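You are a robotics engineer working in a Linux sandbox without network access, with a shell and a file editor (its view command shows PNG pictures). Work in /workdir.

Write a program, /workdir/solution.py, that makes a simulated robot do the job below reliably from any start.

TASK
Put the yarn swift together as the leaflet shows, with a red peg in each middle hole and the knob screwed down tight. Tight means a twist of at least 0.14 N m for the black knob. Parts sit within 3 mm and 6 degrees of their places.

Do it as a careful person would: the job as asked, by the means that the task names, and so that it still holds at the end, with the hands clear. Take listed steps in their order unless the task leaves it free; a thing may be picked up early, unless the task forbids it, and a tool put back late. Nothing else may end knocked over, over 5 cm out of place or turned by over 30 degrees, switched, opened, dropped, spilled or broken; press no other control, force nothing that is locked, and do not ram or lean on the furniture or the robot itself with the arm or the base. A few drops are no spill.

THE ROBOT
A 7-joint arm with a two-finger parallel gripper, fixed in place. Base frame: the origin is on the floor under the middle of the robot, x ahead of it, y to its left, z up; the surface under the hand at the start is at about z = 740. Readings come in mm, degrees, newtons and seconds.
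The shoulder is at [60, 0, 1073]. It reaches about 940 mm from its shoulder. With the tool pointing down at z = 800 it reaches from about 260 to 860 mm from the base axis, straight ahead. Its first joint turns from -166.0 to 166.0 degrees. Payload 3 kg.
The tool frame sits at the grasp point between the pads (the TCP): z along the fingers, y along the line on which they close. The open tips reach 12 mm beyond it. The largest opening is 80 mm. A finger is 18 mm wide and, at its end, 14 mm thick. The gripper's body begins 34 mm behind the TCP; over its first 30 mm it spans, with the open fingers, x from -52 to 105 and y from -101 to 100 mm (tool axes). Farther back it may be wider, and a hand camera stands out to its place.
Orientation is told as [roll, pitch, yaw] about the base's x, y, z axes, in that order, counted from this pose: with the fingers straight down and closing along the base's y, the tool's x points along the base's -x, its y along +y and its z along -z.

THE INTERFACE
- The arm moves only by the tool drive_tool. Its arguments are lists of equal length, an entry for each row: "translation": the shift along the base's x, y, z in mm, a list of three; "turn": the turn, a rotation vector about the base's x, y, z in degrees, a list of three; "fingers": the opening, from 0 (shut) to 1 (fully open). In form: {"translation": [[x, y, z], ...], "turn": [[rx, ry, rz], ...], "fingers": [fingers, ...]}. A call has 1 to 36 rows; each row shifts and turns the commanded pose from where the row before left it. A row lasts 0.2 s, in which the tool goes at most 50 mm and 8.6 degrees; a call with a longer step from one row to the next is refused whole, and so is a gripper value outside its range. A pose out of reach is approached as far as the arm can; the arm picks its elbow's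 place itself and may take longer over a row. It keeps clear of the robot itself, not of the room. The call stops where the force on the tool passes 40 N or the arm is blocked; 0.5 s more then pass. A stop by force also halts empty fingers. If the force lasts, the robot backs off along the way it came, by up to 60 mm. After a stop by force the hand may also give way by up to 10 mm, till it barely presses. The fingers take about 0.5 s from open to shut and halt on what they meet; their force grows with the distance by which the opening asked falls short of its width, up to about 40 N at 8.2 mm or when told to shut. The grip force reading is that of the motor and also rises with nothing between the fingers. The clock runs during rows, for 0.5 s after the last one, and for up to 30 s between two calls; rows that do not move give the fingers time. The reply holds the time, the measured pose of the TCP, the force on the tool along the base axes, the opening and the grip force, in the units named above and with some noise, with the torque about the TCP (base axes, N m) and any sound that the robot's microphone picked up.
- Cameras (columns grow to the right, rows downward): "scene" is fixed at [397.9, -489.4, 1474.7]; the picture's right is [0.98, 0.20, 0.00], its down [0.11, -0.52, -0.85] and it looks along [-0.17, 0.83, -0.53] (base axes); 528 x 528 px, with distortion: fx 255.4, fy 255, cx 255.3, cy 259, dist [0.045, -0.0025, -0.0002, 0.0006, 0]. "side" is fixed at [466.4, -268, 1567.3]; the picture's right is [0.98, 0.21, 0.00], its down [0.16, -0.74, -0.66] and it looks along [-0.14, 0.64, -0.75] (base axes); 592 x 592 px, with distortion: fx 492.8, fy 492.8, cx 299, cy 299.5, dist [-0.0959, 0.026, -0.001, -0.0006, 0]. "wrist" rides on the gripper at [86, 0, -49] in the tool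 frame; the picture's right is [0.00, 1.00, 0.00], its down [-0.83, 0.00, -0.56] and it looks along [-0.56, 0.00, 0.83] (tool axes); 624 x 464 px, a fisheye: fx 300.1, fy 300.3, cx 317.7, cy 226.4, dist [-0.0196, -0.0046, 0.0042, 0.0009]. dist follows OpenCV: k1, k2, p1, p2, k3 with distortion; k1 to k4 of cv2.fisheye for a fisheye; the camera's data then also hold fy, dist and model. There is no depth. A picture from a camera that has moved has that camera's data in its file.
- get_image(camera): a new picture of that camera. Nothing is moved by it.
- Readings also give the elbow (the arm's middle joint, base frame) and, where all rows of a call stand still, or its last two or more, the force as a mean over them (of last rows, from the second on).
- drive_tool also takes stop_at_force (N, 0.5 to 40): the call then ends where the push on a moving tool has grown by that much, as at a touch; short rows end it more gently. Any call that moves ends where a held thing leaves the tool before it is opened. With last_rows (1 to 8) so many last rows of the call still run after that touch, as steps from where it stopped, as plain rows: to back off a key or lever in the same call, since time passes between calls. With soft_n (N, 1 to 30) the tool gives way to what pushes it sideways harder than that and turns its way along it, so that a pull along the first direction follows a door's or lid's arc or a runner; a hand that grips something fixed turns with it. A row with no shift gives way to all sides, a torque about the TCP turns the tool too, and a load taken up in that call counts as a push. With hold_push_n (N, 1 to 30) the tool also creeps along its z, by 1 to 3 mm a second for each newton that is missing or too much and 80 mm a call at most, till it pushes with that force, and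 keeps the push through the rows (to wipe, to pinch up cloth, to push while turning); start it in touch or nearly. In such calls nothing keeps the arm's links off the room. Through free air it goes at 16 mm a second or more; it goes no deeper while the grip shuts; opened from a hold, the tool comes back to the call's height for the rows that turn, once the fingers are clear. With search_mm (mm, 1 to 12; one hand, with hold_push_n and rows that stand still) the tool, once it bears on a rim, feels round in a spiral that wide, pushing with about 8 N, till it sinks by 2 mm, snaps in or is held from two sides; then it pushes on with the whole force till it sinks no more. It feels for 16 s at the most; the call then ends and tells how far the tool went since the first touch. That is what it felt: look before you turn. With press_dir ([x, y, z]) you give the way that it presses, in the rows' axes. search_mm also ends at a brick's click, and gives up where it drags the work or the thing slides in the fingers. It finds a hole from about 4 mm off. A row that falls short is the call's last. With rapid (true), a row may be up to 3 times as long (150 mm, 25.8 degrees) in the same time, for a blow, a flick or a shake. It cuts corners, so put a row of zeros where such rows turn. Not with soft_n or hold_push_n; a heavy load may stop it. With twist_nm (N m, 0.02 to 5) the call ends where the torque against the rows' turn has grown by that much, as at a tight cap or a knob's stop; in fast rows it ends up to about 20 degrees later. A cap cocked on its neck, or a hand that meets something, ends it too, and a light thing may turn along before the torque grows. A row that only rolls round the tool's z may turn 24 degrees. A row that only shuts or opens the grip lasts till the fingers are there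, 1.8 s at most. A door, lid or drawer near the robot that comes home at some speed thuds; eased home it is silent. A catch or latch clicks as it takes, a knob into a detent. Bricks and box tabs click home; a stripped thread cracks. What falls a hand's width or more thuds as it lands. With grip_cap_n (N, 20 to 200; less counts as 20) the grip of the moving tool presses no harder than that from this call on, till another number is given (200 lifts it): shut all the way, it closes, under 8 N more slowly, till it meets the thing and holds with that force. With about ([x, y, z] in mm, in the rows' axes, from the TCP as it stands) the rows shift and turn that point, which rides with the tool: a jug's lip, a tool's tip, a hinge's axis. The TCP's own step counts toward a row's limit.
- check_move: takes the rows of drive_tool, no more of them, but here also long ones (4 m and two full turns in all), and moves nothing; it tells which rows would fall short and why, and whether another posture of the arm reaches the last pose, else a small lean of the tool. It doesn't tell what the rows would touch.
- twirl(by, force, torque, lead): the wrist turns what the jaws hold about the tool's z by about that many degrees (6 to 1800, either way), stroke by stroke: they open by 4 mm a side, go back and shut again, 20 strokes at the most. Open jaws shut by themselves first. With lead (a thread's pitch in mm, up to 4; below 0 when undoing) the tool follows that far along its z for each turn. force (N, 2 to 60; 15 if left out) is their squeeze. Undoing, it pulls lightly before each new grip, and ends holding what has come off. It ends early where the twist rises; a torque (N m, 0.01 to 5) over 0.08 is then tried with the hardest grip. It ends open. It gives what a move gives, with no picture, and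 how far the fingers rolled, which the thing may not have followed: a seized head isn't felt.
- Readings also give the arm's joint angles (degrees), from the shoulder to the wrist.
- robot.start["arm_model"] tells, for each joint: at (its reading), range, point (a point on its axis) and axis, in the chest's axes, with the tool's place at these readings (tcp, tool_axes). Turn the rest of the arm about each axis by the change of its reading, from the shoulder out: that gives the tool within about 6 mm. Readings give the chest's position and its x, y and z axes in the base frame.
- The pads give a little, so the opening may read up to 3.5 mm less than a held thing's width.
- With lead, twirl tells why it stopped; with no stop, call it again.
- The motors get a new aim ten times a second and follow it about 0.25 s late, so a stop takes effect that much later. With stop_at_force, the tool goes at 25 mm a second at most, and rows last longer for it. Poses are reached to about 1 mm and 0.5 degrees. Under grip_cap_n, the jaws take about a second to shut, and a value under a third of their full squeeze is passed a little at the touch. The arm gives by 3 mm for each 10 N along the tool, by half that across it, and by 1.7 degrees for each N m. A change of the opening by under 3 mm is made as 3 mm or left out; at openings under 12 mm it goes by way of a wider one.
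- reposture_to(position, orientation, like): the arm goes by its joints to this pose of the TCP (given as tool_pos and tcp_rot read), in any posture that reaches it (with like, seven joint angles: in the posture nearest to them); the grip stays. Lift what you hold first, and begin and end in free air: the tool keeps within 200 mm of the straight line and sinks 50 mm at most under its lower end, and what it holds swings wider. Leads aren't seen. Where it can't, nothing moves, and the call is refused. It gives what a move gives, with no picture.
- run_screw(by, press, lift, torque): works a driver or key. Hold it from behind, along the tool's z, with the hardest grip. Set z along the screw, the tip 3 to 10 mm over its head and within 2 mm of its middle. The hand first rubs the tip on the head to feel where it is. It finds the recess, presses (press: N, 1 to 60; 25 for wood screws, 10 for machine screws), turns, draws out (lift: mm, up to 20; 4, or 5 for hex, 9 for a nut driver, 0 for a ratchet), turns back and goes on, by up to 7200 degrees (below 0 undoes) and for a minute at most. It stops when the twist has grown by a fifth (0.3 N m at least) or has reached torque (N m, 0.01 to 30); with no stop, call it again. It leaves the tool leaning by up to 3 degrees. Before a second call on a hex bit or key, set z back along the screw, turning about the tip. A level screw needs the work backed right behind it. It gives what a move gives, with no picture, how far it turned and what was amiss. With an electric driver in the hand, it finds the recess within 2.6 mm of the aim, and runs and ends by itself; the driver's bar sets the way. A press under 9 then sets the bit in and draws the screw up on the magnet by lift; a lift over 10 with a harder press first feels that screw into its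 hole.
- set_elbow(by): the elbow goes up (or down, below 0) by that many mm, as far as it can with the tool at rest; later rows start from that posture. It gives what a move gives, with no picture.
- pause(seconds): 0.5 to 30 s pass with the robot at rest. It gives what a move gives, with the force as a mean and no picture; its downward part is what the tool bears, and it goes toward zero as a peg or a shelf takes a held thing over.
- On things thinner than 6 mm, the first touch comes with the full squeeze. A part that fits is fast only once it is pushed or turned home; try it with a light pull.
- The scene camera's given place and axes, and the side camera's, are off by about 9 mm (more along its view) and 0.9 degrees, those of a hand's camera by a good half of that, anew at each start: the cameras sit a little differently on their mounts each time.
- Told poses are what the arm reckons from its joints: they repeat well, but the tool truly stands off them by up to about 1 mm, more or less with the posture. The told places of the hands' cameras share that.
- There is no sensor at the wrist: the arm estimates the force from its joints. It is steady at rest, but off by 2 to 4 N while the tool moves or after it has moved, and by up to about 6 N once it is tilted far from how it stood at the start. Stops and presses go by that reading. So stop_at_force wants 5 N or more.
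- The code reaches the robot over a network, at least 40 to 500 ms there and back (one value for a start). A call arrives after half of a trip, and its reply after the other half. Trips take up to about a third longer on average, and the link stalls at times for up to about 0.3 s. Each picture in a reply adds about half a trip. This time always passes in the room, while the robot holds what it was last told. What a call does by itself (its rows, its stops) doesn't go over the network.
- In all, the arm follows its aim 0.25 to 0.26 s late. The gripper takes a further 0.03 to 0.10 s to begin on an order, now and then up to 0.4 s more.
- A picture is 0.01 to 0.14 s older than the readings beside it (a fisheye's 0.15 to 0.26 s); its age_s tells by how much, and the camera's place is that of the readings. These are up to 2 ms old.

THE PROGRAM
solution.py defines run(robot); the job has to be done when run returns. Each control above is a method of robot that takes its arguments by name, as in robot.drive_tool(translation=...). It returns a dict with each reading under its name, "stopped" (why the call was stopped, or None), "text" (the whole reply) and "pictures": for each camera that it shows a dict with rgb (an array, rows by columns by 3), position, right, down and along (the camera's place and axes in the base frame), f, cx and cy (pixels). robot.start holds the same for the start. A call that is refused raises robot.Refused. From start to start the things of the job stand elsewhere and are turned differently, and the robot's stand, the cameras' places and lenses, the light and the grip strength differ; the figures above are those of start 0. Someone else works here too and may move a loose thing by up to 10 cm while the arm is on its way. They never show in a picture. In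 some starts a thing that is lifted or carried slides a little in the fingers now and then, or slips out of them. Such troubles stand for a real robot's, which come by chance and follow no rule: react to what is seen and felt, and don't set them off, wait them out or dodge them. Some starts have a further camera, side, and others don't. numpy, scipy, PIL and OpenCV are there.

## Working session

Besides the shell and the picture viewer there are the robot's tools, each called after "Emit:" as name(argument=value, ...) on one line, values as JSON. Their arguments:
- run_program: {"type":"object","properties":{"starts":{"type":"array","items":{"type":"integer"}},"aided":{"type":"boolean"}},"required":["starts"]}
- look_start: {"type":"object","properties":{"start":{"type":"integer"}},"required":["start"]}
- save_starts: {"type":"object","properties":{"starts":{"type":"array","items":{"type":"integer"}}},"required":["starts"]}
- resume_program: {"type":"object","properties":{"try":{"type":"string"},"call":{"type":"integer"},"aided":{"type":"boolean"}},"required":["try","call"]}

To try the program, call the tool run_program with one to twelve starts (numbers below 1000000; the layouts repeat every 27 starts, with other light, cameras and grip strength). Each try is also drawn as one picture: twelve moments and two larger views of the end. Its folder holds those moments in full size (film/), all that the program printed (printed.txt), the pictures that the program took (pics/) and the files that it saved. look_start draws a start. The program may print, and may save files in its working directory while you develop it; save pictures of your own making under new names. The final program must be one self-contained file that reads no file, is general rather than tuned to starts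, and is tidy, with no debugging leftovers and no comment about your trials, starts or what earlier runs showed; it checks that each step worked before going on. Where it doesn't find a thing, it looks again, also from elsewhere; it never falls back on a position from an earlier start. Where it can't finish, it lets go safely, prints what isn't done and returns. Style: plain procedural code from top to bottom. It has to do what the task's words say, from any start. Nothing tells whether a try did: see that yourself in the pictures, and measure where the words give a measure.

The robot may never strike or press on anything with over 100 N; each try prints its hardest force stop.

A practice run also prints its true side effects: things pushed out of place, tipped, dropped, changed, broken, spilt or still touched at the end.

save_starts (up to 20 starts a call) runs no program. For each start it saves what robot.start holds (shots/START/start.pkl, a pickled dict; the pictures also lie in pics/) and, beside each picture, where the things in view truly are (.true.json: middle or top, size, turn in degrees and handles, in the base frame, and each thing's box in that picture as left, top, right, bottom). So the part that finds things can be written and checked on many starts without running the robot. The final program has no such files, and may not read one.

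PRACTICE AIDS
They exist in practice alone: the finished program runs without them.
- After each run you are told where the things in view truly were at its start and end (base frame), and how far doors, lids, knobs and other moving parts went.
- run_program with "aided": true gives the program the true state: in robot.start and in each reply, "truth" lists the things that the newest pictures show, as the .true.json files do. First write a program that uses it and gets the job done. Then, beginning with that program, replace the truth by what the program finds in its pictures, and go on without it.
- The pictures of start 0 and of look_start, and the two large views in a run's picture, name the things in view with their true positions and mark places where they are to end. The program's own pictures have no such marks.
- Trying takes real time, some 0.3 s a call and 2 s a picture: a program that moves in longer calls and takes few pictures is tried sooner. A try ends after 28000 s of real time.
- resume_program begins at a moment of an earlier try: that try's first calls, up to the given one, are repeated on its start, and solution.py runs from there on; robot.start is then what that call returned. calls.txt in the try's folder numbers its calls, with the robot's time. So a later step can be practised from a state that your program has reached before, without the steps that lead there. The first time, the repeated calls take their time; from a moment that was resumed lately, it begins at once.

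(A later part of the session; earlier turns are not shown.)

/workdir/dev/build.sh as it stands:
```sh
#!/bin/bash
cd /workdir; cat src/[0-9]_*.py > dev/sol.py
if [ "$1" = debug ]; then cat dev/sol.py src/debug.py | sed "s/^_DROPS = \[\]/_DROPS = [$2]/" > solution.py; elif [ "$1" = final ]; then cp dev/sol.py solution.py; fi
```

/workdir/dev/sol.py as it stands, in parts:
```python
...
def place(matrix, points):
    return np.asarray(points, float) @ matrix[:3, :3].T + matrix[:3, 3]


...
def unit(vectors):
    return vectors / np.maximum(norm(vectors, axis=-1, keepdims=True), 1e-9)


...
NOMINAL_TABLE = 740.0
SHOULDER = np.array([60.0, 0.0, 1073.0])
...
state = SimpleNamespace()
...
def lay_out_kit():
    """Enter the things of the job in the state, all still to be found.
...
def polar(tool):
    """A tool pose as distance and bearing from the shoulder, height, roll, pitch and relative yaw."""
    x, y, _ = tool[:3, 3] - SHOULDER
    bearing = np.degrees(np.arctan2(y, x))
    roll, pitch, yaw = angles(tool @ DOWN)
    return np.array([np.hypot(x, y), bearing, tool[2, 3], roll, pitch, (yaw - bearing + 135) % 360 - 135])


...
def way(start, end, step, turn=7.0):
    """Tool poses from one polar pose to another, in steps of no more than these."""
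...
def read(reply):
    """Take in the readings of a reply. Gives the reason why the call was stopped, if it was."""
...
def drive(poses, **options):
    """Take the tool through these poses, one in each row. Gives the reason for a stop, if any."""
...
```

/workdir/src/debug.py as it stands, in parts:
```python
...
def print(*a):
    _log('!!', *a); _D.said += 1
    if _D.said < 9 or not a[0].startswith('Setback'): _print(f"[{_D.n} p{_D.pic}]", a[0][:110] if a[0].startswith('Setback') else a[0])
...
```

Emit:
run_program(starts=[59,72,4,8], aided=true)

```text
start 59: the program ran to its end; ended at 2440 s after 1494 calls; force stops 0; side effects: none; picture: runs/022_start59/film.png
truly, at the start (base frame, mm): swift foot middle [514.0, 620.0, 781.0], turned 22.0 degrees; brass collar middle [358.0, 455.0, 747.0], turned 55.0 degrees; dark lower arm middle [251.0, 472.0, 750.0], turned -46.0 degrees; pale upper arm middle [703.0, 177.0, 750.0], turned 134.0 degrees; red peg middle [793.0, 284.0, 799.0], turned -61.0 degrees; red peg middle [817.0, 240.0, 799.0], turned -61.0 degrees; red peg middle [841.0, 197.0, 799.0], turned -61.0 degrees; red peg middle [865.0, 153.0, 799.0], turned -61.0 degrees; black knob middle [469.0, 343.0, 755.0], turned 130.0 degrees
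truly, at the end (base frame, mm): swift foot middle [309.0, 583.0, 781.0], turned 11.0 degrees; brass collar middle [308.0, 583.0, 781.0], turned 78.0 degrees; dark lower arm middle [308.0, 583.0, 798.0], turned -135.0 degrees; pale upper arm middle [308.0, 583.0, 798.0], turned 135.0 degrees; red peg middle [206.0, 481.0, 847.0], turned 0.0 degrees; red peg middle [207.0, 685.0, 847.0], turned -90.0 degrees; red peg middle [411.0, 480.0, 847.0], turned 0.0 degrees; red peg middle [636.0, 345.0, 749.0], turned 59.0 degrees; black knob middle [309.0, 583.0, 824.0], turned 143.0 degrees; peg block middle [829.0, 218.0, 749.0], turned -61.0 degrees; leaflet middle [772.0, 713.0, 873.0], turned -48.0 degrees
[155 p39] Setback: the knob has slipped out of the fingers
[182 p46] Setback: the knob has slipped out of the fingers
[365 p90] Setback: the peg 1 has slipped out of the fingers
[484 p123] Setback: the peg 1 does not go into its seat
[604 p155] Setback: the peg 1 does not go into its seat
[733 p190] Setback: the peg 1 does not go into its seat
[734 p190] Setback: there is no room to place the peg 1
[803 p206] Setback: the arm was stopped on its way: stopped in row 7: the arm was blocked (forearm on something outside);
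[1494 p391] Not done: 1 middle holes have no peg
calls 1494 pics 391 clock 2439 cpu 139

start 72: the program ran to its end; ended at 774 s after 645 calls; force stops 1, the hardest at 40 N; side effects: none; picture: runs/022_start72/film.png
truly, at the start (base frame, mm): swift foot middle [629.0, 570.0, 781.0], turned 4.0 degrees; brass collar middle [307.0, 770.0, 747.0], turned -29.0 degrees; dark lower arm middle [260.0, 584.0, 750.0], turned -39.0 degrees; pale upper arm middle [580.0, 251.0, 750.0], turned -50.0 degrees; red peg middle [640.0, 323.0, 799.0], turned -35.0 degrees; red peg middle [681.0, 294.0, 799.0], turned -35.0 degrees; red peg middle [722.0, 266.0, 799.0], turned -35.0 degrees; red peg middle [763.0, 237.0, 799.0], turned -35.0 degrees; black knob middle [372.0, 722.0, 755.0], turned 82.0 degrees; peg block middle [701.0, 280.0, 749.0], turned -35.0 degrees
truly, at the end (base frame, mm): swift foot middle [555.0, 449.0, 781.0], turned 0.0 degrees; brass collar middle [555.0, 449.0, 781.0], turned -42.0 degrees; dark lower arm middle [555.0, 449.0, 798.0], turned -5.0 degrees; pale upper arm middle [555.0, 449.0, 798.0], turned -95.0 degrees; red peg middle [640.0, 323.0, 799.0], turned -35.0 degrees; red peg middle [681.0, 294.0, 799.0], turned -35.0 degrees; red peg middle [722.0, 266.0, 799.0], turned -35.0 degrees; red peg middle [763.0, 237.0, 799.0], turned -35.0 degrees; black knob middle [287.0, 615.0, 756.0], turned 61.0 degrees
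[139 p37] Setback: the knob is no longer where it was
[166 p44] Setback: the knob has slipped out of the fingers
[211 p56] Setback: the knob is no longer where it was
[397 p111] Setback: the knob does not go into its seat
[398 p111] Setback: there is no room to place the knob
[436 p120] Setback: the knob is not between the fingers
[456 p126] Setback: the knob is not between the fingers
[477 p132] Setback: the knob is not between the fingers
[645 p180] Not done: the knob is not on; the knob is not tight; 4 middle holes have no peg
calls 645 pics 180 clock 774 cpu 62

start 4: the program ran to its end; ended at 2170 s after 1619 calls; force stops 0; side effects: none; picture: runs/022_start4/film.png
truly, at the start (base frame, mm): swift foot middle [462.0, 454.0, 781.0], turned 156.0 degrees; brass collar middle [235.0, 381.0, 747.0], turned 147.0 degrees; dark lower arm middle [245.0, 466.0, 750.0], turned -47.0 degrees; pale upper arm middle [590.0, 135.0, 750.0], turned -59.0 degrees; red peg middle [659.0, 401.0, 799.0], turned -53.0 degrees; red peg middle [689.0, 361.0, 799.0], turned -53.0 degrees; red peg middle [720.0, 321.0, 799.0], turned -53.0 degrees; red peg middle [750.0, 281.0, 799.0], turned -53.0 degrees; black knob middle [307.0, 743.0, 755.0], turned -3.0 degrees
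truly, at the end (base frame, mm): swift foot middle [405.0, 293.0, 781.0], turned 155.0 degrees; brass collar middle [404.0, 293.0, 781.0], turned 180.0 degrees; dark lower arm middle [404.0, 293.0, 798.0], turned -156.0 degrees; pale upper arm middle [404.0, 293.0, 798.0], turned -66.0 degrees; red peg middle [272.0, 234.0, 847.0], turned -21.0 degrees; red peg middle [496.0, 490.0, 749.0], turned 16.0 degrees; red peg middle [344.0, 426.0, 847.0], turned -111.0 degrees; red peg middle [464.0, 161.0, 847.0], turned -74.0 degrees; black knob middle [405.0, 293.0, 824.0], turned -26.0 degrees; leaflet middle [749.0, 619.0, 873.0], turned -55.0 degrees; peg block middle [705.0, 341.0, 749.0], turned -53.0 degrees
[121 p33] Setback: the knob is no longer where it was
[148 p40] Setback: the knob has slipped out of the fingers
[284 p74] Setback: the peg 3 has slipped out of the fingers
[466 p121] Setback: the peg 3 does not go into its seat
[467 p121] Setback: there is no room to place the peg 3
[509 p131] Setback: the peg 3 has slipped out of the fingers
[534 p138] Setback: the peg 3 has slipped out of the fingers
[654 p171] Setback: the peg 3 does not go into its seat
[1619 p429] Not done: 1 middle holes have no peg
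calls 1619 pics 429 clock 2170 cpu 149

start 8: the program ran to its end; ended at 745 s after 384 calls; force stops 0; side effects: none; picture: runs/022_start8/film.png
truly, at the start (base frame, mm): swift foot middle [470.0, 498.0, 781.0], turned -157.0 degrees; brass collar middle [393.0, 606.0, 747.0], turned 28.0 degrees; dark lower arm middle [350.0, 694.0, 750.0], turned -135.0 degrees; pale upper arm middle [542.0, 137.0, 750.0], turned -60.0 degrees; red peg middle [677.0, 186.0, 799.0], turned -14.0 degrees; red peg middle [726.0, 174.0, 799.0], turned -14.0 degrees; red peg middle [774.0, 161.0, 799.0], turned -14.0 degrees; red peg middle [823.0, 149.0, 799.0], turned -14.0 degrees; black knob middle [296.0, 403.0, 755.0], turned 40.0 degrees
truly, at the end (base frame, mm): swift foot middle [368.0, 556.0, 781.0], turned -157.0 degrees; brass collar middle [368.0, 556.0, 781.0], turned -62.0 degrees; dark lower arm middle [368.0, 556.0, 798.0], turned -180.0 degrees; pale upper arm middle [368.0, 556.0, 798.0], turned -90.0 degrees; red peg middle [368.0, 701.0, 847.0], turned 45.0 degrees; red peg middle [600.0, 347.0, 749.0], turned 28.0 degrees; red peg middle [223.0, 556.0, 847.0], turned -45.0 degrees; red peg middle [513.0, 556.0, 847.0], turned 28.0 degrees; black knob middle [368.0, 556.0, 825.0], turned 31.0 degrees
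[91 p24] Setback: the pale arm has slipped out of the fingers
[149 p39] Setback: the knob has slipped out of the fingers
[269 p69] Setback: the peg 3 has slipped out of the fingers
[372 p95] Setback: the peg 3 has slipped out of the fingers
[384 p99] Traceback (most recent call last):
  File "solution.py", line 1491, in run
    _run(_Robot(robot))
    ~~~~^^^^^^^^^^^^^^^
  File "solution.py", line 1396, in run
    assemble()
    ~~~~~~~~^^
  File "solution.py", line 1350, in assemble
    set_peg()
    ~~~~~~~^^
  File "solution.py", line 1318, in set_peg
    peg, arm, x = choice or choices[0]
                            ~~~~~~~^^^
IndexError: list index out of range

calls 384 pics 99 clock 745 cpu 38
```

```bash
cd /workdir && dev/lg 022_start59 366 420 170 | grep -v "route\|fit foot\|fit pale\|fit leaf\|block\|stencil" | awk '!/plan_grip/ || c++<2' | tail -52
```

```text
[377 p94 793s] fit peg 1 4 q 0.65 [482.35 399.54 747.36 0. 87.6 34.64] 
[377 p94 793s] fit peg 1 4 q 0.89 [ 584.62 467.73 747.57 -0. 87.6 -147.44] 
[377 p94 793s] plan_grip peg 1 20.9 [ -6.75 72.28 -47.6 ] 0 0.0s
[377 p94 793s] == insert peg 1 
[377 p94 793s] plan_grip peg 1 20.9 [ -6.75 72.28 -47.6 ] 0 0.0s
[377 p94 793s] == pick peg 1 
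[378 p94 801s] > drive 22 [524.3, 429.5, 817.0] [0.6, 40.0, -147.2] F [0.7, -0.2, 0.7] gap 36.0 
[380 p95 802s] fit peg 1 1 q 0.90 [ 584.56 468.47 746.52 -0. 87.6 -147.2 ] err [-0.8 -0.8 -0.2] tilt 88
[381 p95 804s] > drive 2 [524.1, 429.8, 796.4] [-0.3, 40.1, -147.3] F [0.2, -1.0, -1.1] gap 36.0 
[382 p95 808s] > drive 13 9 [525.1, 429.8, 756.5] [0.0, 39.7, -147.1] F [2.5, 0.7, -0.4] gap 36.0 
[382 p95 808s] feel False [-1. -0.3 -0.2]
[384 p96 809s] fit peg 1 1 q 0.80 [ 584.28 468.14 748.01 0. 87.6 -147. ] err [-1. -1.2 1.3] tilt 88
[385 p96 810s] > drive 1 [523.9, 429.4, 758.0] [-0.3, 40.2, -147.1] F [2.7, 0.2, -0.2] gap 36.0 
[386 p96 812s] > drive 1 [523.8, 429.5, 757.8] [-0.3, 40.1, -147.2] F [2.5, 0.4, -0.1] gap 15.1 
[387 p96 814s] > drive 6 [523.5, 429.4, 788.2] [-0.3, 40.1, -147.2] F [0.8, 0.1, 0.8] gap 15.1 
[389 p97 815s] fit peg 1 1 held q 0.90 [-51.58 0.46 -50.35 0.19 51.65 -0.06] err [-1.3 -0.8 1. ] tilt 88
[389 p97 815s] best_turn 90
[390 p97 824s] > drive 36 [482.8, 581.6, 904.9] [-0.2, -51.6, 97.4] F [1.3, -1.6, 1.3] gap 15.1 
[392 p98 826s] fit peg 1 1 held q 0.90 [-48.27 0.22 -54. 0.09 48.81 0.07] err [-0.8 -1.8 1.6] tilt 7
[392 p98 826s] fit dark arm 1 q 0.94 [337.38 571.89 787.74 -0.01 -0.15 6.83] err [-0.6 0.9 -0.3] tilt 0
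[393 p98 828s] > drive 2 [483.5, 580.6, 884.0] [-0.1, -49.2, 96.5] F [2.2, -0.8, 1.5] gap 15.1 
[395 p99 829s] fit peg 1 1 held q 0.89 [-48.45 0.25 -53.63 0.11 49.14 0.06] err [-0.4 -1.8 1.5] tilt 5
[395 p99 829s] fit dark arm 1 q 0.92 [337.12 571.92 787.72 0. -0.16 6.8 ] err [-0.9 0.9 -0.3] tilt 0
[396 p99 831s] > drive 1 [482.5, 580.8, 884.1] [-0.1, -49.2, 97.1] F [2.2, -0.7, 1.5] gap 15.1 
[398 p100 832s] fit peg 1 1 held q 0.90 [-48.11 0.22 -54.25 0.09 48.59 0.07] err [-0.8 -1.4 1.2] tilt 5
[398 p100 832s] fit dark arm 1 q 0.90 [337.33 571.82 787.77 -0.03 -0.15 6.78] err [-0.7 0.8 -0.2] tilt 0
[399 p100 834s] > drive 1 [482.9, 579.6, 883.3] [-0.3, -48.5, 96.7] F [1.9, -1.1, 1.0] gap 15.1 
[401 p101 836s] fit peg 1 1 held q 0.90 [-48.37 0.26 -53.72 0.12 49.05 0.05] err [-0.7 -1.5 1.9] tilt 4
[401 p101 836s] fit dark arm 1 q 0.91 [337.16 571.96 787.88 -0.03 -0.15 6.77] err [-0.9 1. -0.1] tilt 0
[402 p101 838s] > drive 1 [482.0, 580.1, 883.4] [-0.4, -49.1, 97.1] F [2.2, -1.2, 0.8] gap 15.1 
[404 p102 839s] fit peg 1 1 held q 0.89 [-48.29 0.24 -53.83 0.1 48.98 0.06] err [-0.1 -1. 1.6] tilt 5
[404 p102 839s] fit dark arm 1 q 0.91 [337.39 571.89 787.56 -0.06 -0.15 6.84] err [-0.6 0.9 -0.4] tilt 0
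[405 p102 842s] > drive 6 6 [482.9, 580.1, 877.4] [0.0, -48.8, 96.8] F [2.2, -0.9, 2.8] gap 15.1 
[405 p102 842s] feel False [-0.4 0.2 -1.2]
[406 p102 843s] > drive 8 6 [483.0, 580.1, 873.2] [-0.1, -48.8, 96.8] F [2.1, 0.0, 4.0] gap 15.1 {'stopped': "row 3: TOUCH; th
[406 p102 843s] feel True [ -0.5 0.2 -12.5]
[407 p102 844s] > drive 1 [482.2, 580.1, 882.9] [0.6, -49.1, 96.4] F [1.7, -1.2, 1.1] gap 15.1 
[409 p103 846s] fit peg 1 1 held q 0.89 [-48.61 0.51 -53.36 0.27 49.35 0. ] err [-0.2 -1. 1.4] tilt 5
[409 p103 846s] fit dark arm 1 q 0.89 [337.31 570.56 787.7 -0.05 -0.05 7.9 ] err [-0.7 -0.4 -0.3] tilt 0
[410 p103 847s] > drive 1 [482.7, 581.6, 883.8] [-1.0, -49.4, 98.4] F [1.5, -1.9, 0.9] gap 15.1 
[412 p104 849s] fit peg 1 1 held q 0.90 [-48.75 0.5 -53.16 0.25 49.51 0.03] err [-1. -2. 2.] tilt 5
[412 p104 849s] fit dark arm 1 q 0.91 [337.13 571.3 788.03 -0.01 -0.03 7.46] err [-0.9 0.3 0. ] tilt 0
[413 p104 851s] > drive 1 [482.3, 580.4, 883.4] [-0.2, -49.8, 97.9] F [1.3, -0.7, 0.4] gap 15.1 
[415 p105 852s] fit peg 1 1 held q 0.90 [-48.73 0.49 -53.2 0.24 49.48 0.02] err [-0.1 -2. 2.1] tilt 5
[415 p105 852s] fit dark arm 1 q 0.91 [337.28 570.97 787.75 0.11 -0.08 7.74] err [-0.7 -0.1 -0.3] tilt 0
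[416 p105 855s] > drive 7 6 [483.0, 580.4, 875.8] [-0.3, -49.8, 97.9] F [1.2, -0.7, 1.3] gap 15.1 
[416 p105 855s] feel False [-0.5 0.4 0.2]
[417 p105 857s] > drive 8 6 [482.1, 581.3, 873.1] [-1.0, -49.2, 98.5] F [1.4, -0.1, 3.1] gap 15.1 {'stopped': "row 3: TOUCH; th
[417 p105 857s] feel True [ 0.4 -0.5 -12.6]
[418 p105 858s] > drive 1 [482.2, 580.6, 882.8] [-0.3, -49.5, 98.0] F [1.8, -0.2, 1.8] gap 15.1 
[420 p106 859s] fit peg 1 1 held q 0.90 [-48.97 0.84 -52.78 0.43 49.75 -0.03] err [-1.2 -2. 2.2] tilt 5
[420 p106 859s] fit dark arm 1 q 0.91 [337.17 570.98 787.68 0.02 -0.11 7.97] err [-0.9 -0. -0.3] tilt 0
```

```bash
cd /workdir && dev/lg 022_start59 798 804 330 | grep -v "fit \|plan_grip"; grep -c "arm was blocked" runs/022_start59/log.txt; dev/lg 022_start8 360 384 150 | grep -v "route\|fit foot\|fit pale\|fit leaf\|block\|stencil\|plan_grip" | tail -12; grep "40\|force" runs/022_start72/log.txt | grep stopped | grep -v TOUCH | cut -c1-250
```

```text
[800 p205 1413s] > drive 6 [628.0, 344.2, 815.5] [-0.1, -1.6, 150.0] F [-0.2, 0.9, 0.6] gap 36.0 
[802 p206 1415s] == pick peg 1 
[802 p206 1415s] route [[664, 31, 815, -2, 119], [664, 31, 815, -2, 119], [665, 31, 817, 40, 119], [665, 31, 817, 40, 119]] 0.0s
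[803 p206 1418s] > drive 7 [639.0, 340.1, 840.6] [-1.7, 34.6, 148.3] F [-1.6, 1.5, 1.0] gap 36.0 {'stopped': 'row 7: the arm was blocked (forearm on something outside); the commanded pose is now the measured one', 'the forearm leant on something,
[803 p206 1418s] !! Setback: the arm was stopped on its way: row 7: the arm was blocked (forearm on something outside); the commanded pose is now the measured one
[803 p206 1418s] == regroup
[804 p206 1420s] > drive 6 [639.2, 339.9, 900.7] [-1.7, 34.6, 148.3] F [-0.8, -0.8, -0.6] gap 36.0 {'hardest press of base, trunk or arm so far': '52 N', 'stops so far': 1}
6
[371 p95 726s] best_turn 0
[372 p95 728s] > drive 4 [599.8, 349.1, 783.7] [-0.2, -2.0, 119.8] F [0.0, 0.9, -0.7] gap 0.0 {'stopped': 'row 4: the held thing left the tool; the co
[372 p95 728s] !! Setback: the peg 3 has slipped out of the fingers
[372 p95 728s] == regroup
[373 p95 730s] > drive 6 [599.3, 348.9, 843.7] [-0.2, -1.9, 119.9] F [1.0, -0.3, -0.4] gap 0.0 
[376 p96 736s] > drive 18 [431.2, 288.9, 1151.2] [0.2, -0.1, 37.9] F [1.0, 0.1, -0.9] gap 80.0 
[379 p97 740s] > drive 8 [235.2, 436.1, 1150.1] [-0.3, 0.1, 68.0] F [0.9, -0.4, 0.0] gap 80.0 
[382 p98 744s] > drive 8 [-6.2, 465.0, 1150.6] [0.3, -0.1, 98.0] F [1.7, -0.3, -0.7] gap 80.0 
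[384 p99 745s] == check_seat peg 3 
[384 p99 745s] fit peg 3 4 q 0.89 [223.35 555.27 793.2 -0.29 -0.27 89.95] 
[384 p99 745s] cross yaw 0 0.0 0.0s
[384 p99 745s] !! Traceback (most recent call last):
[401 p111 508s]   > drive 1  [301.9, 640.3, 780.5] [0.2, -48.2, 46.4] F [-2.9, 0.0, -1.1] gap 41.8 {'stopped': 'stopped in row 1: the force on the tool passed its limit at 40 N (the readings are from after the stop); the commanded pose is now the mea
```

View /workdir/runs/022_start59/film.png

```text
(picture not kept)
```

```bash
cd /workdir && head -c 900 runs/022_start59/calls.txt; echo; ls runs/022_start59; sed -n 390,392p runs/022_start59/calls.txt | cut -c1-400
```

```text
1 1.2 s pause
2 3.0 s drive_tool
3 4.4 s pause
4 4.8 s get_image
5 7.1 s drive_tool
6 8.4 s pause
7 8.8 s get_image
8 11.4 s drive_tool
9 12.9 s pause
10 13.2 s get_image
11 15.9 s drive_tool
12 17.3 s pause
13 17.6 s get_image
14 27.8 s drive_tool
15 29.2 s pause
16 29.5 s get_image
17 37.5 s drive_tool
18 38.8 s pause
19 39.2 s get_image
20 45.8 s drive_tool
21 47.3 s pause
22 47.6 s get_image
23 49.1 s drive_tool
24 52.6 s drive_tool
25 53.9 s pause
26 54.3 s get_image
27 55.6 s drive_tool
28 56.9 s drive_tool
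29 62.2 s drive_tool
30 63.8 s drive_tool
31 66.0 s drive_tool
32 67.3 s pause
33 67.7 s get_image
34 72.8 s drive_tool
35 74.2 s pause
36 74.5 s get_image
37 76.0 s drive_tool
38 79.4 s drive_tool
39 80.8 s pause
40 81.1 s get_image
41 82.3 s drive_tool
42 84.1 s drive_tool
43 86.1 s drive_tool
44 87.5 s pause
45 87.8 s get_image
46 92.2 s drive_tool
47 93.6 s pause
48 93.9 s g
calls.txt
film
film.png
log.txt
pics
printed.txt
snaps.pkl
solution.py
390 824.2 s drive_tool
391 825.6 s pause
392 825.9 s get_image
```

```bash
cd /workdir && dev/build.sh && cat dev/sol.py > solution.py && cat >> solution.py <<'E'

def run(robot):
    vars(state).update(robot=robot, held=None, opening=80, mount=None, told_mount=None, table=NOMINAL_TABLE, ground=None, tight=False, setbacks=0)
    lay_out_kit(); read(robot.pause(seconds=0.5))
    out=open('out.txt','w')
    def show(tag,rep):
        e=np.array(rep['elbow'])-SHOULDER; axis=state.tool[:3,2]; inward=SHOULDER-place(state.tool,(0,0,-207))
        w=-(inward-88*unit(inward-axis*(inward@axis))); u=unit(w); up=unit(np.array([0,0,1.])-u*u[2]); side=np.cross(up,u)
        out.write(f"{tag} swivel {np.degrees(np.arctan2(e@side,e@up)):.0f} ez {rep['elbow'][2]:.0f} J {np.round(rep['joint angles']).astype(int).tolist()} {rep['stopped'] or ''}\n"); out.flush()
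    def go(*p):
        s=drive(way(polar(state.tool), np.array(p,float), 30,6)); rep=robot.pause(seconds=0.5); read(rep); show(str(p)+(s or '')[:60],rep)
    def up():
        rep=robot.set_elbow(by=400); read(rep); show('   up '+rep['text'][:0],rep)
    go(550,10,1000,0,0,0)
    for fix in (0,1):
        for p in [(600,10,900,0,40,165),(650,10,950,0,-50,45),(600,10,900,0,0,120),(600,10,900,0,40,120),(600,10,950,0,-50,-60),(600,10,900,0,40,-90),(500,10,950,0,-50,150),(600,10,900,0,50,60),(750,10,950,0,-45,0),(550,10,1100,0,0,0)]:
            go(*p)
            if fix: up()
        up()
    out.close()
E
```

```text
(no output)
```

Emit:
run_program(starts=[0], aided=true)

```text
start 0: the program ran to its end; ended at 157 s after 57 calls; force stops 0; side effects: none; picture: runs/023_start0/film.png
truly, at the start (base frame, mm): swift foot middle [425.0, 527.0, 781.0], turned -67.0 degrees; brass collar middle [296.0, 423.0, 747.0], turned 20.0 degrees; dark lower arm middle [58.0, 621.0, 750.0], turned -28.0 degrees; pale upper arm middle [465.0, 198.0, 750.0], turned -38.0 degrees; red peg middle [563.0, 327.0, 799.0], turned -7.0 degrees; red peg middle [613.0, 321.0, 799.0], turned -7.0 degrees; red peg middle [662.0, 316.0, 799.0], turned -7.0 degrees; red peg middle [712.0, 310.0, 799.0], turned -7.0 degrees; black knob middle [286.0, 597.0, 755.0], turned -119.0 degrees; peg block middle [638.0, 319.0, 749.0], turned -7.0 degrees
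truly, at the end (base frame, mm): swift foot middle [425.0, 527.0, 781.0], turned -67.0 degrees; brass collar middle [296.0, 423.0, 747.0], turned 20.0 degrees; dark lower arm middle [58.0, 621.0, 750.0], turned -28.0 degrees; pale upper arm middle [465.0, 198.0, 750.0], turned -38.0 degrees; red peg middle [563.0, 327.0, 799.0], turned -7.0 degrees; red peg middle [613.0, 321.0, 799.0], turned -7.0 degrees; red peg middle [662.0, 316.0, 799.0], turned -7.0 degrees; red peg middle [712.0, 310.0, 799.0], turned -7.0 degrees; black knob middle [286.0, 597.0, 755.0], turned -119.0 degrees; peg block middle [638.0, 319.0, 749.0], turned -7.0 degrees
```

```bash
cd /workdir && cat runs/023*/out.txt
```

```text
(550, 10, 1000, 0, 0, 0) swivel 2 ez 1380 J [29, 5, -19, 123, 2, 52, -1] 
(600, 10, 900, 0, 40, 165) swivel 4 ez 1336 J [28, 23, -25, 120, -116, -1, -51] 
(650, 10, 950, 0, -50, 45) swivel -1 ez 1342 J [-7, 20, 13, 118, 80, 32, -118] 
(600, 10, 900, 0, 0, 120) swivel 0 ez 1337 J [10, 22, 0, 116, 1, 42, -120] 
(600, 10, 900, 0, 40, 120) swivel 6 ez 1338 J [40, 22, -26, 123, -57, 33, -65] 
(600, 10, 950, 0, -50, -60) swivel 57 ez 1223 J [92, 58, -76, 129, 16, 21, 68] 
(600, 10, 900, 0, 40, -90) swivel 23 ez 1301 J [34, 34, -40, 108, 64, 74, 42] 
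(500, 10, 950, 0, -50, 150) swivel 14 ez 1306 J [21, 31, -22, 97, 25, 104, -168] 
(600, 10, 900, 0, 50, 60) swivel 33 ez 1226 J [56, 51, -45, 89, -7, 82, -54] 
(750, 10, 950, 0, -45, 0) swivel 18 ez 1278 J [32, 37, -18, 99, 77, 2, -64] 
(550, 10, 1100, 0, 0, 0) swivel -3 ez 1390 J [83, -3, -72, 115, -3, 66, 2] 
   up  swivel -3 ez 1390 J [83, -3, -72, 115, -3, 66, 2] 
(600, 10, 900, 0, 40, 165) swivel 21 ez 1315 J [58, 32, -54, 135, -38, -19, -117] 
   up  swivel 18 ez 1321 J [55, 29, -48, 137, -24, -18, -132] 
(650, 10, 950, 0, -50, 45) swivel 7 ez 1341 J [18, 20, -14, 118, 86, 40, -119] 
   up  swivel 7 ez 1341 J [18, 20, -14, 118, 86, 40, -119] 
(600, 10, 900, 0, 0, 120) swivel 10 ez 1332 J [33, 24, -24, 116, 14, 43, -129] 
   up  swivel 10 ez 1332 J [33, 24, -24, 116, 14, 43, -129] 
(600, 10, 900, 0, 40, 120) swivel 26 ez 1309 J [70, 34, -57, 127, -27, 21, -84] 
   up  swivel 11 ez 1334 J [50, 24, -36, 124, -51, 30, -68] 
(600, 10, 950, 0, -50, -60) swivel 62 ez 1203 J [93, 62, -77, 128, 26, 23, 61] 
   up  swivel 18 ez 1339 J [71, 25, -56, 125, -54, 33, 115] 
(600, 10, 900, 0, 40, -90) swivel 10 ez 1316 J [13, 28, -14, 109, 52, 65, 48] 
   up  swivel 10 ez 1316 J [13, 28, -14, 109, 52, 65, 48] 
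(500, 10, 950, 0, -50, 150) swivel 1 ez 1310 J [0, 29, 3, 98, 16, 100, -161] 
   up  swivel 1 ez 1310 J [0, 29, 3, 98, 16, 100, -161] 
(600, 10, 900, 0, 50, 60) swivel 9 ez 1253 J [35, 42, -17, 87, -25, 86, -42] 
   up  swivel 9 ez 1253 J [35, 42, -17, 87, -25, 86, -42] 
(750, 10, 950, 0, -45, 0) swivel 4 ez 1289 J [14, 34, 1, 107, 32, -7, -29] 
   up  swivel 4 ez 1289 J [14, 34, 1, 107, 32, -7, -29] 
(550, 10, 1100, 0, 0, 0) swivel -0 ez 1390 J [40, -1, -30, 115, 0, 66, 0] 
   up  swivel -0 ez 1390 J [40, -1, -30, 115, 0, 66, 0] 
   up  swivel -0 ez 1390 J [40, -1, -30, 115, 0, 66, 0] 
```

```bash
cd /workdir && python3 - <<'E'
import re,glob,numpy as np
for d in sorted(glob.glob('runs/022*')):
    rows=[];cur=None
    for l in open(d+'/log.txt'):
        m=re.search(r'> drive.*?\] \[(.*?)\] F',l)
        if m: tp=float(m[1].split(',')[1])
        if '== pick' in l: cur=None; new=True
        m=re.search(r' p(\d+) .*fit (peg \d|knob) 1 held q ([\d.]+) \[(.*?)\] err \[(.*?)\] tilt (\d+)',l)
        if m:
            v=[float(x) for x in m[4].split()]
            if new: new=False; cur=[m[2],m[1],tp,v[4],int(m[6]),v[0],v[2],[]]; rows.append(cur)
            elif cur: cur[-1].append((v[4],tp,int(m[6])))
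    for r in rows:
        if abs(r[3])>30 and r[-1]:
            a=np.array(r[-1]); s=f"{d[-7:]} {r[0]} p{r[1]} tool {r[2]:.1f} fit {r[3]:.1f} true lean {r[4]} xz {r[5]:.1f} {r[6]:.1f} bias {r[3]+r[2]-(87.6 if 'peg' in r[0] else r[4]):.1f} | n {len(a)} later fit {a[1:6,0].mean():.1f}+-{a[1:6,0].std():.1f} tool {a[1:6,1].mean():.1f} true tilt {a[1:6,2].mean():.1f}"
            print(s)
E
```

```text
_start4 peg 3 p100 tool 39.9 fit 52.0 true lean 88 xz -52.1 -48.3 bias 4.3 | n 21 later fit 51.9+-0.1 tool -52.0 true tilt 4.4
_start4 peg 3 p145 tool 40.2 fit 51.1 true lean 88 xz -50.1 -50.4 bias 3.7 | n 27 later fit 51.6+-0.0 tool -51.7 true tilt 4.0
_start4 peg 3 p181 tool 39.9 fit 51.8 true lean 88 xz -51.2 -49.8 bias 4.1 | n 25 later fit 51.9+-0.0 tool -51.9 true tilt 4.0
_start4 peg 3 p215 tool 40.1 fit 51.5 true lean 88 xz -50.6 -51.2 bias 4.0 | n 23 later fit 48.7+-0.1 tool -48.7 true tilt 4.8
_start4 peg 3 p247 tool 40.3 fit 51.3 true lean 88 xz -50.2 -50.6 bias 4.0 | n 22 later fit 50.4+-0.0 tool -50.4 true tilt 4.0
_start4 peg 3 p278 tool 39.7 fit 51.8 true lean 88 xz -50.0 -50.3 bias 3.9 | n 30 later fit 52.0+-0.0 tool -52.0 true tilt 4.0
_start4 peg 3 p327 tool 39.7 fit 52.2 true lean 88 xz -51.2 -50.7 bias 4.3 | n 27 later fit 52.3+-0.0 tool -52.2 true tilt 4.0
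_start4 peg 3 p363 tool 39.7 fit 51.9 true lean 88 xz -52.0 -49.4 bias 4.0 | n 31 later fit 51.9+-0.1 tool -52.0 true tilt 4.0
_start4 peg 3 p404 tool 40.5 fit 51.1 true lean 88 xz -50.0 -50.7 bias 4.0 | n 23 later fit 51.3+-0.1 tool -51.4 true tilt 4.0
start59 peg 1 p97 tool 40.1 fit 51.6 true lean 88 xz -51.6 -50.4 bias 4.2 | n 27 later fit 49.0+-0.2 tool -49.0 true tilt 4.8
start59 peg 1 p133 tool 40.0 fit 51.9 true lean 88 xz -51.8 -49.3 bias 4.3 | n 23 later fit 50.4+-0.2 tool -50.5 true tilt 4.8
start59 peg 1 p165 tool 40.0 fit 51.6 true lean 88 xz -51.4 -49.9 bias 4.0 | n 25 later fit 52.5+-0.1 tool -52.5 true tilt 4.8
start59 peg 1 p203 tool 0.1 fit 89.2 true lean 88 xz -72.9 -8.2 bias 1.7 | n 1 later fit nan+-nan tool nan true tilt nan
start59 peg 1 p213 tool 40.1 fit 52.2 true lean 88 xz -51.3 -49.2 bias 4.7 | n 32 later fit 50.7+-0.1 tool -50.7 true tilt 5.0
start59 peg 1 p254 tool 39.6 fit 52.5 true lean 88 xz -52.5 -48.6 bias 4.6 | n 27 later fit 52.7+-0.1 tool -52.6 true tilt 4.6
start59 peg 1 p291 tool -0.1 fit 89.4 true lean 88 xz -72.7 -7.2 bias 1.7 | n 1 later fit nan+-nan tool nan true tilt nan
start59 peg 1 p301 tool 39.9 fit 52.6 true lean 88 xz -53.2 -48.8 bias 4.9 | n 24 later fit 52.7+-0.1 tool -52.8 true tilt 5.0
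start59 peg 1 p334 tool 39.6 fit 52.9 true lean 88 xz -52.7 -48.7 bias 4.9 | n 28 later fit 51.1+-0.1 tool -51.3 true tilt 5.2
start59 peg 1 p388 tool 20.1 fit -69.7 true lean 88 xz 70.8 19.1 bias -137.2 | n 1 later fit nan+-nan tool nan true tilt nan
start72 knob p51 tool 20.0 fit -70.7 true lean 90 xz 21.1 5.6 bias -140.7 | n 1 later fit nan+-nan tool nan true tilt nan
start72 knob p63 tool 40.2 fit 45.7 true lean 90 xz -14.7 -15.7 bias -4.1 | n 48 later fit 51.1+-0.3 tool -49.5 true tilt 0.2<stdin>:15: RuntimeWarning: Mean of empty slice.
numpy/_core/_methods.py:144: RuntimeWarning: invalid value encountered in scalar divide
  ret = ret.dtype.type(ret / rcount)
numpy/_core/_methods.py:222: RuntimeWarning: Degrees of freedom <= 0 for slice
  ret = _var(a, axis=axis, dtype=dtype, out=out, ddof=ddof,
numpy/_core/_methods.py:180: RuntimeWarning: invalid value encountered in divide
  arrmean = um.true_divide(arrmean, div, out=arrmean,
numpy/_core/_methods.py:214: RuntimeWarning: invalid value encountered in scalar divide
  ret = ret.dtype.type(ret / rcount)
```

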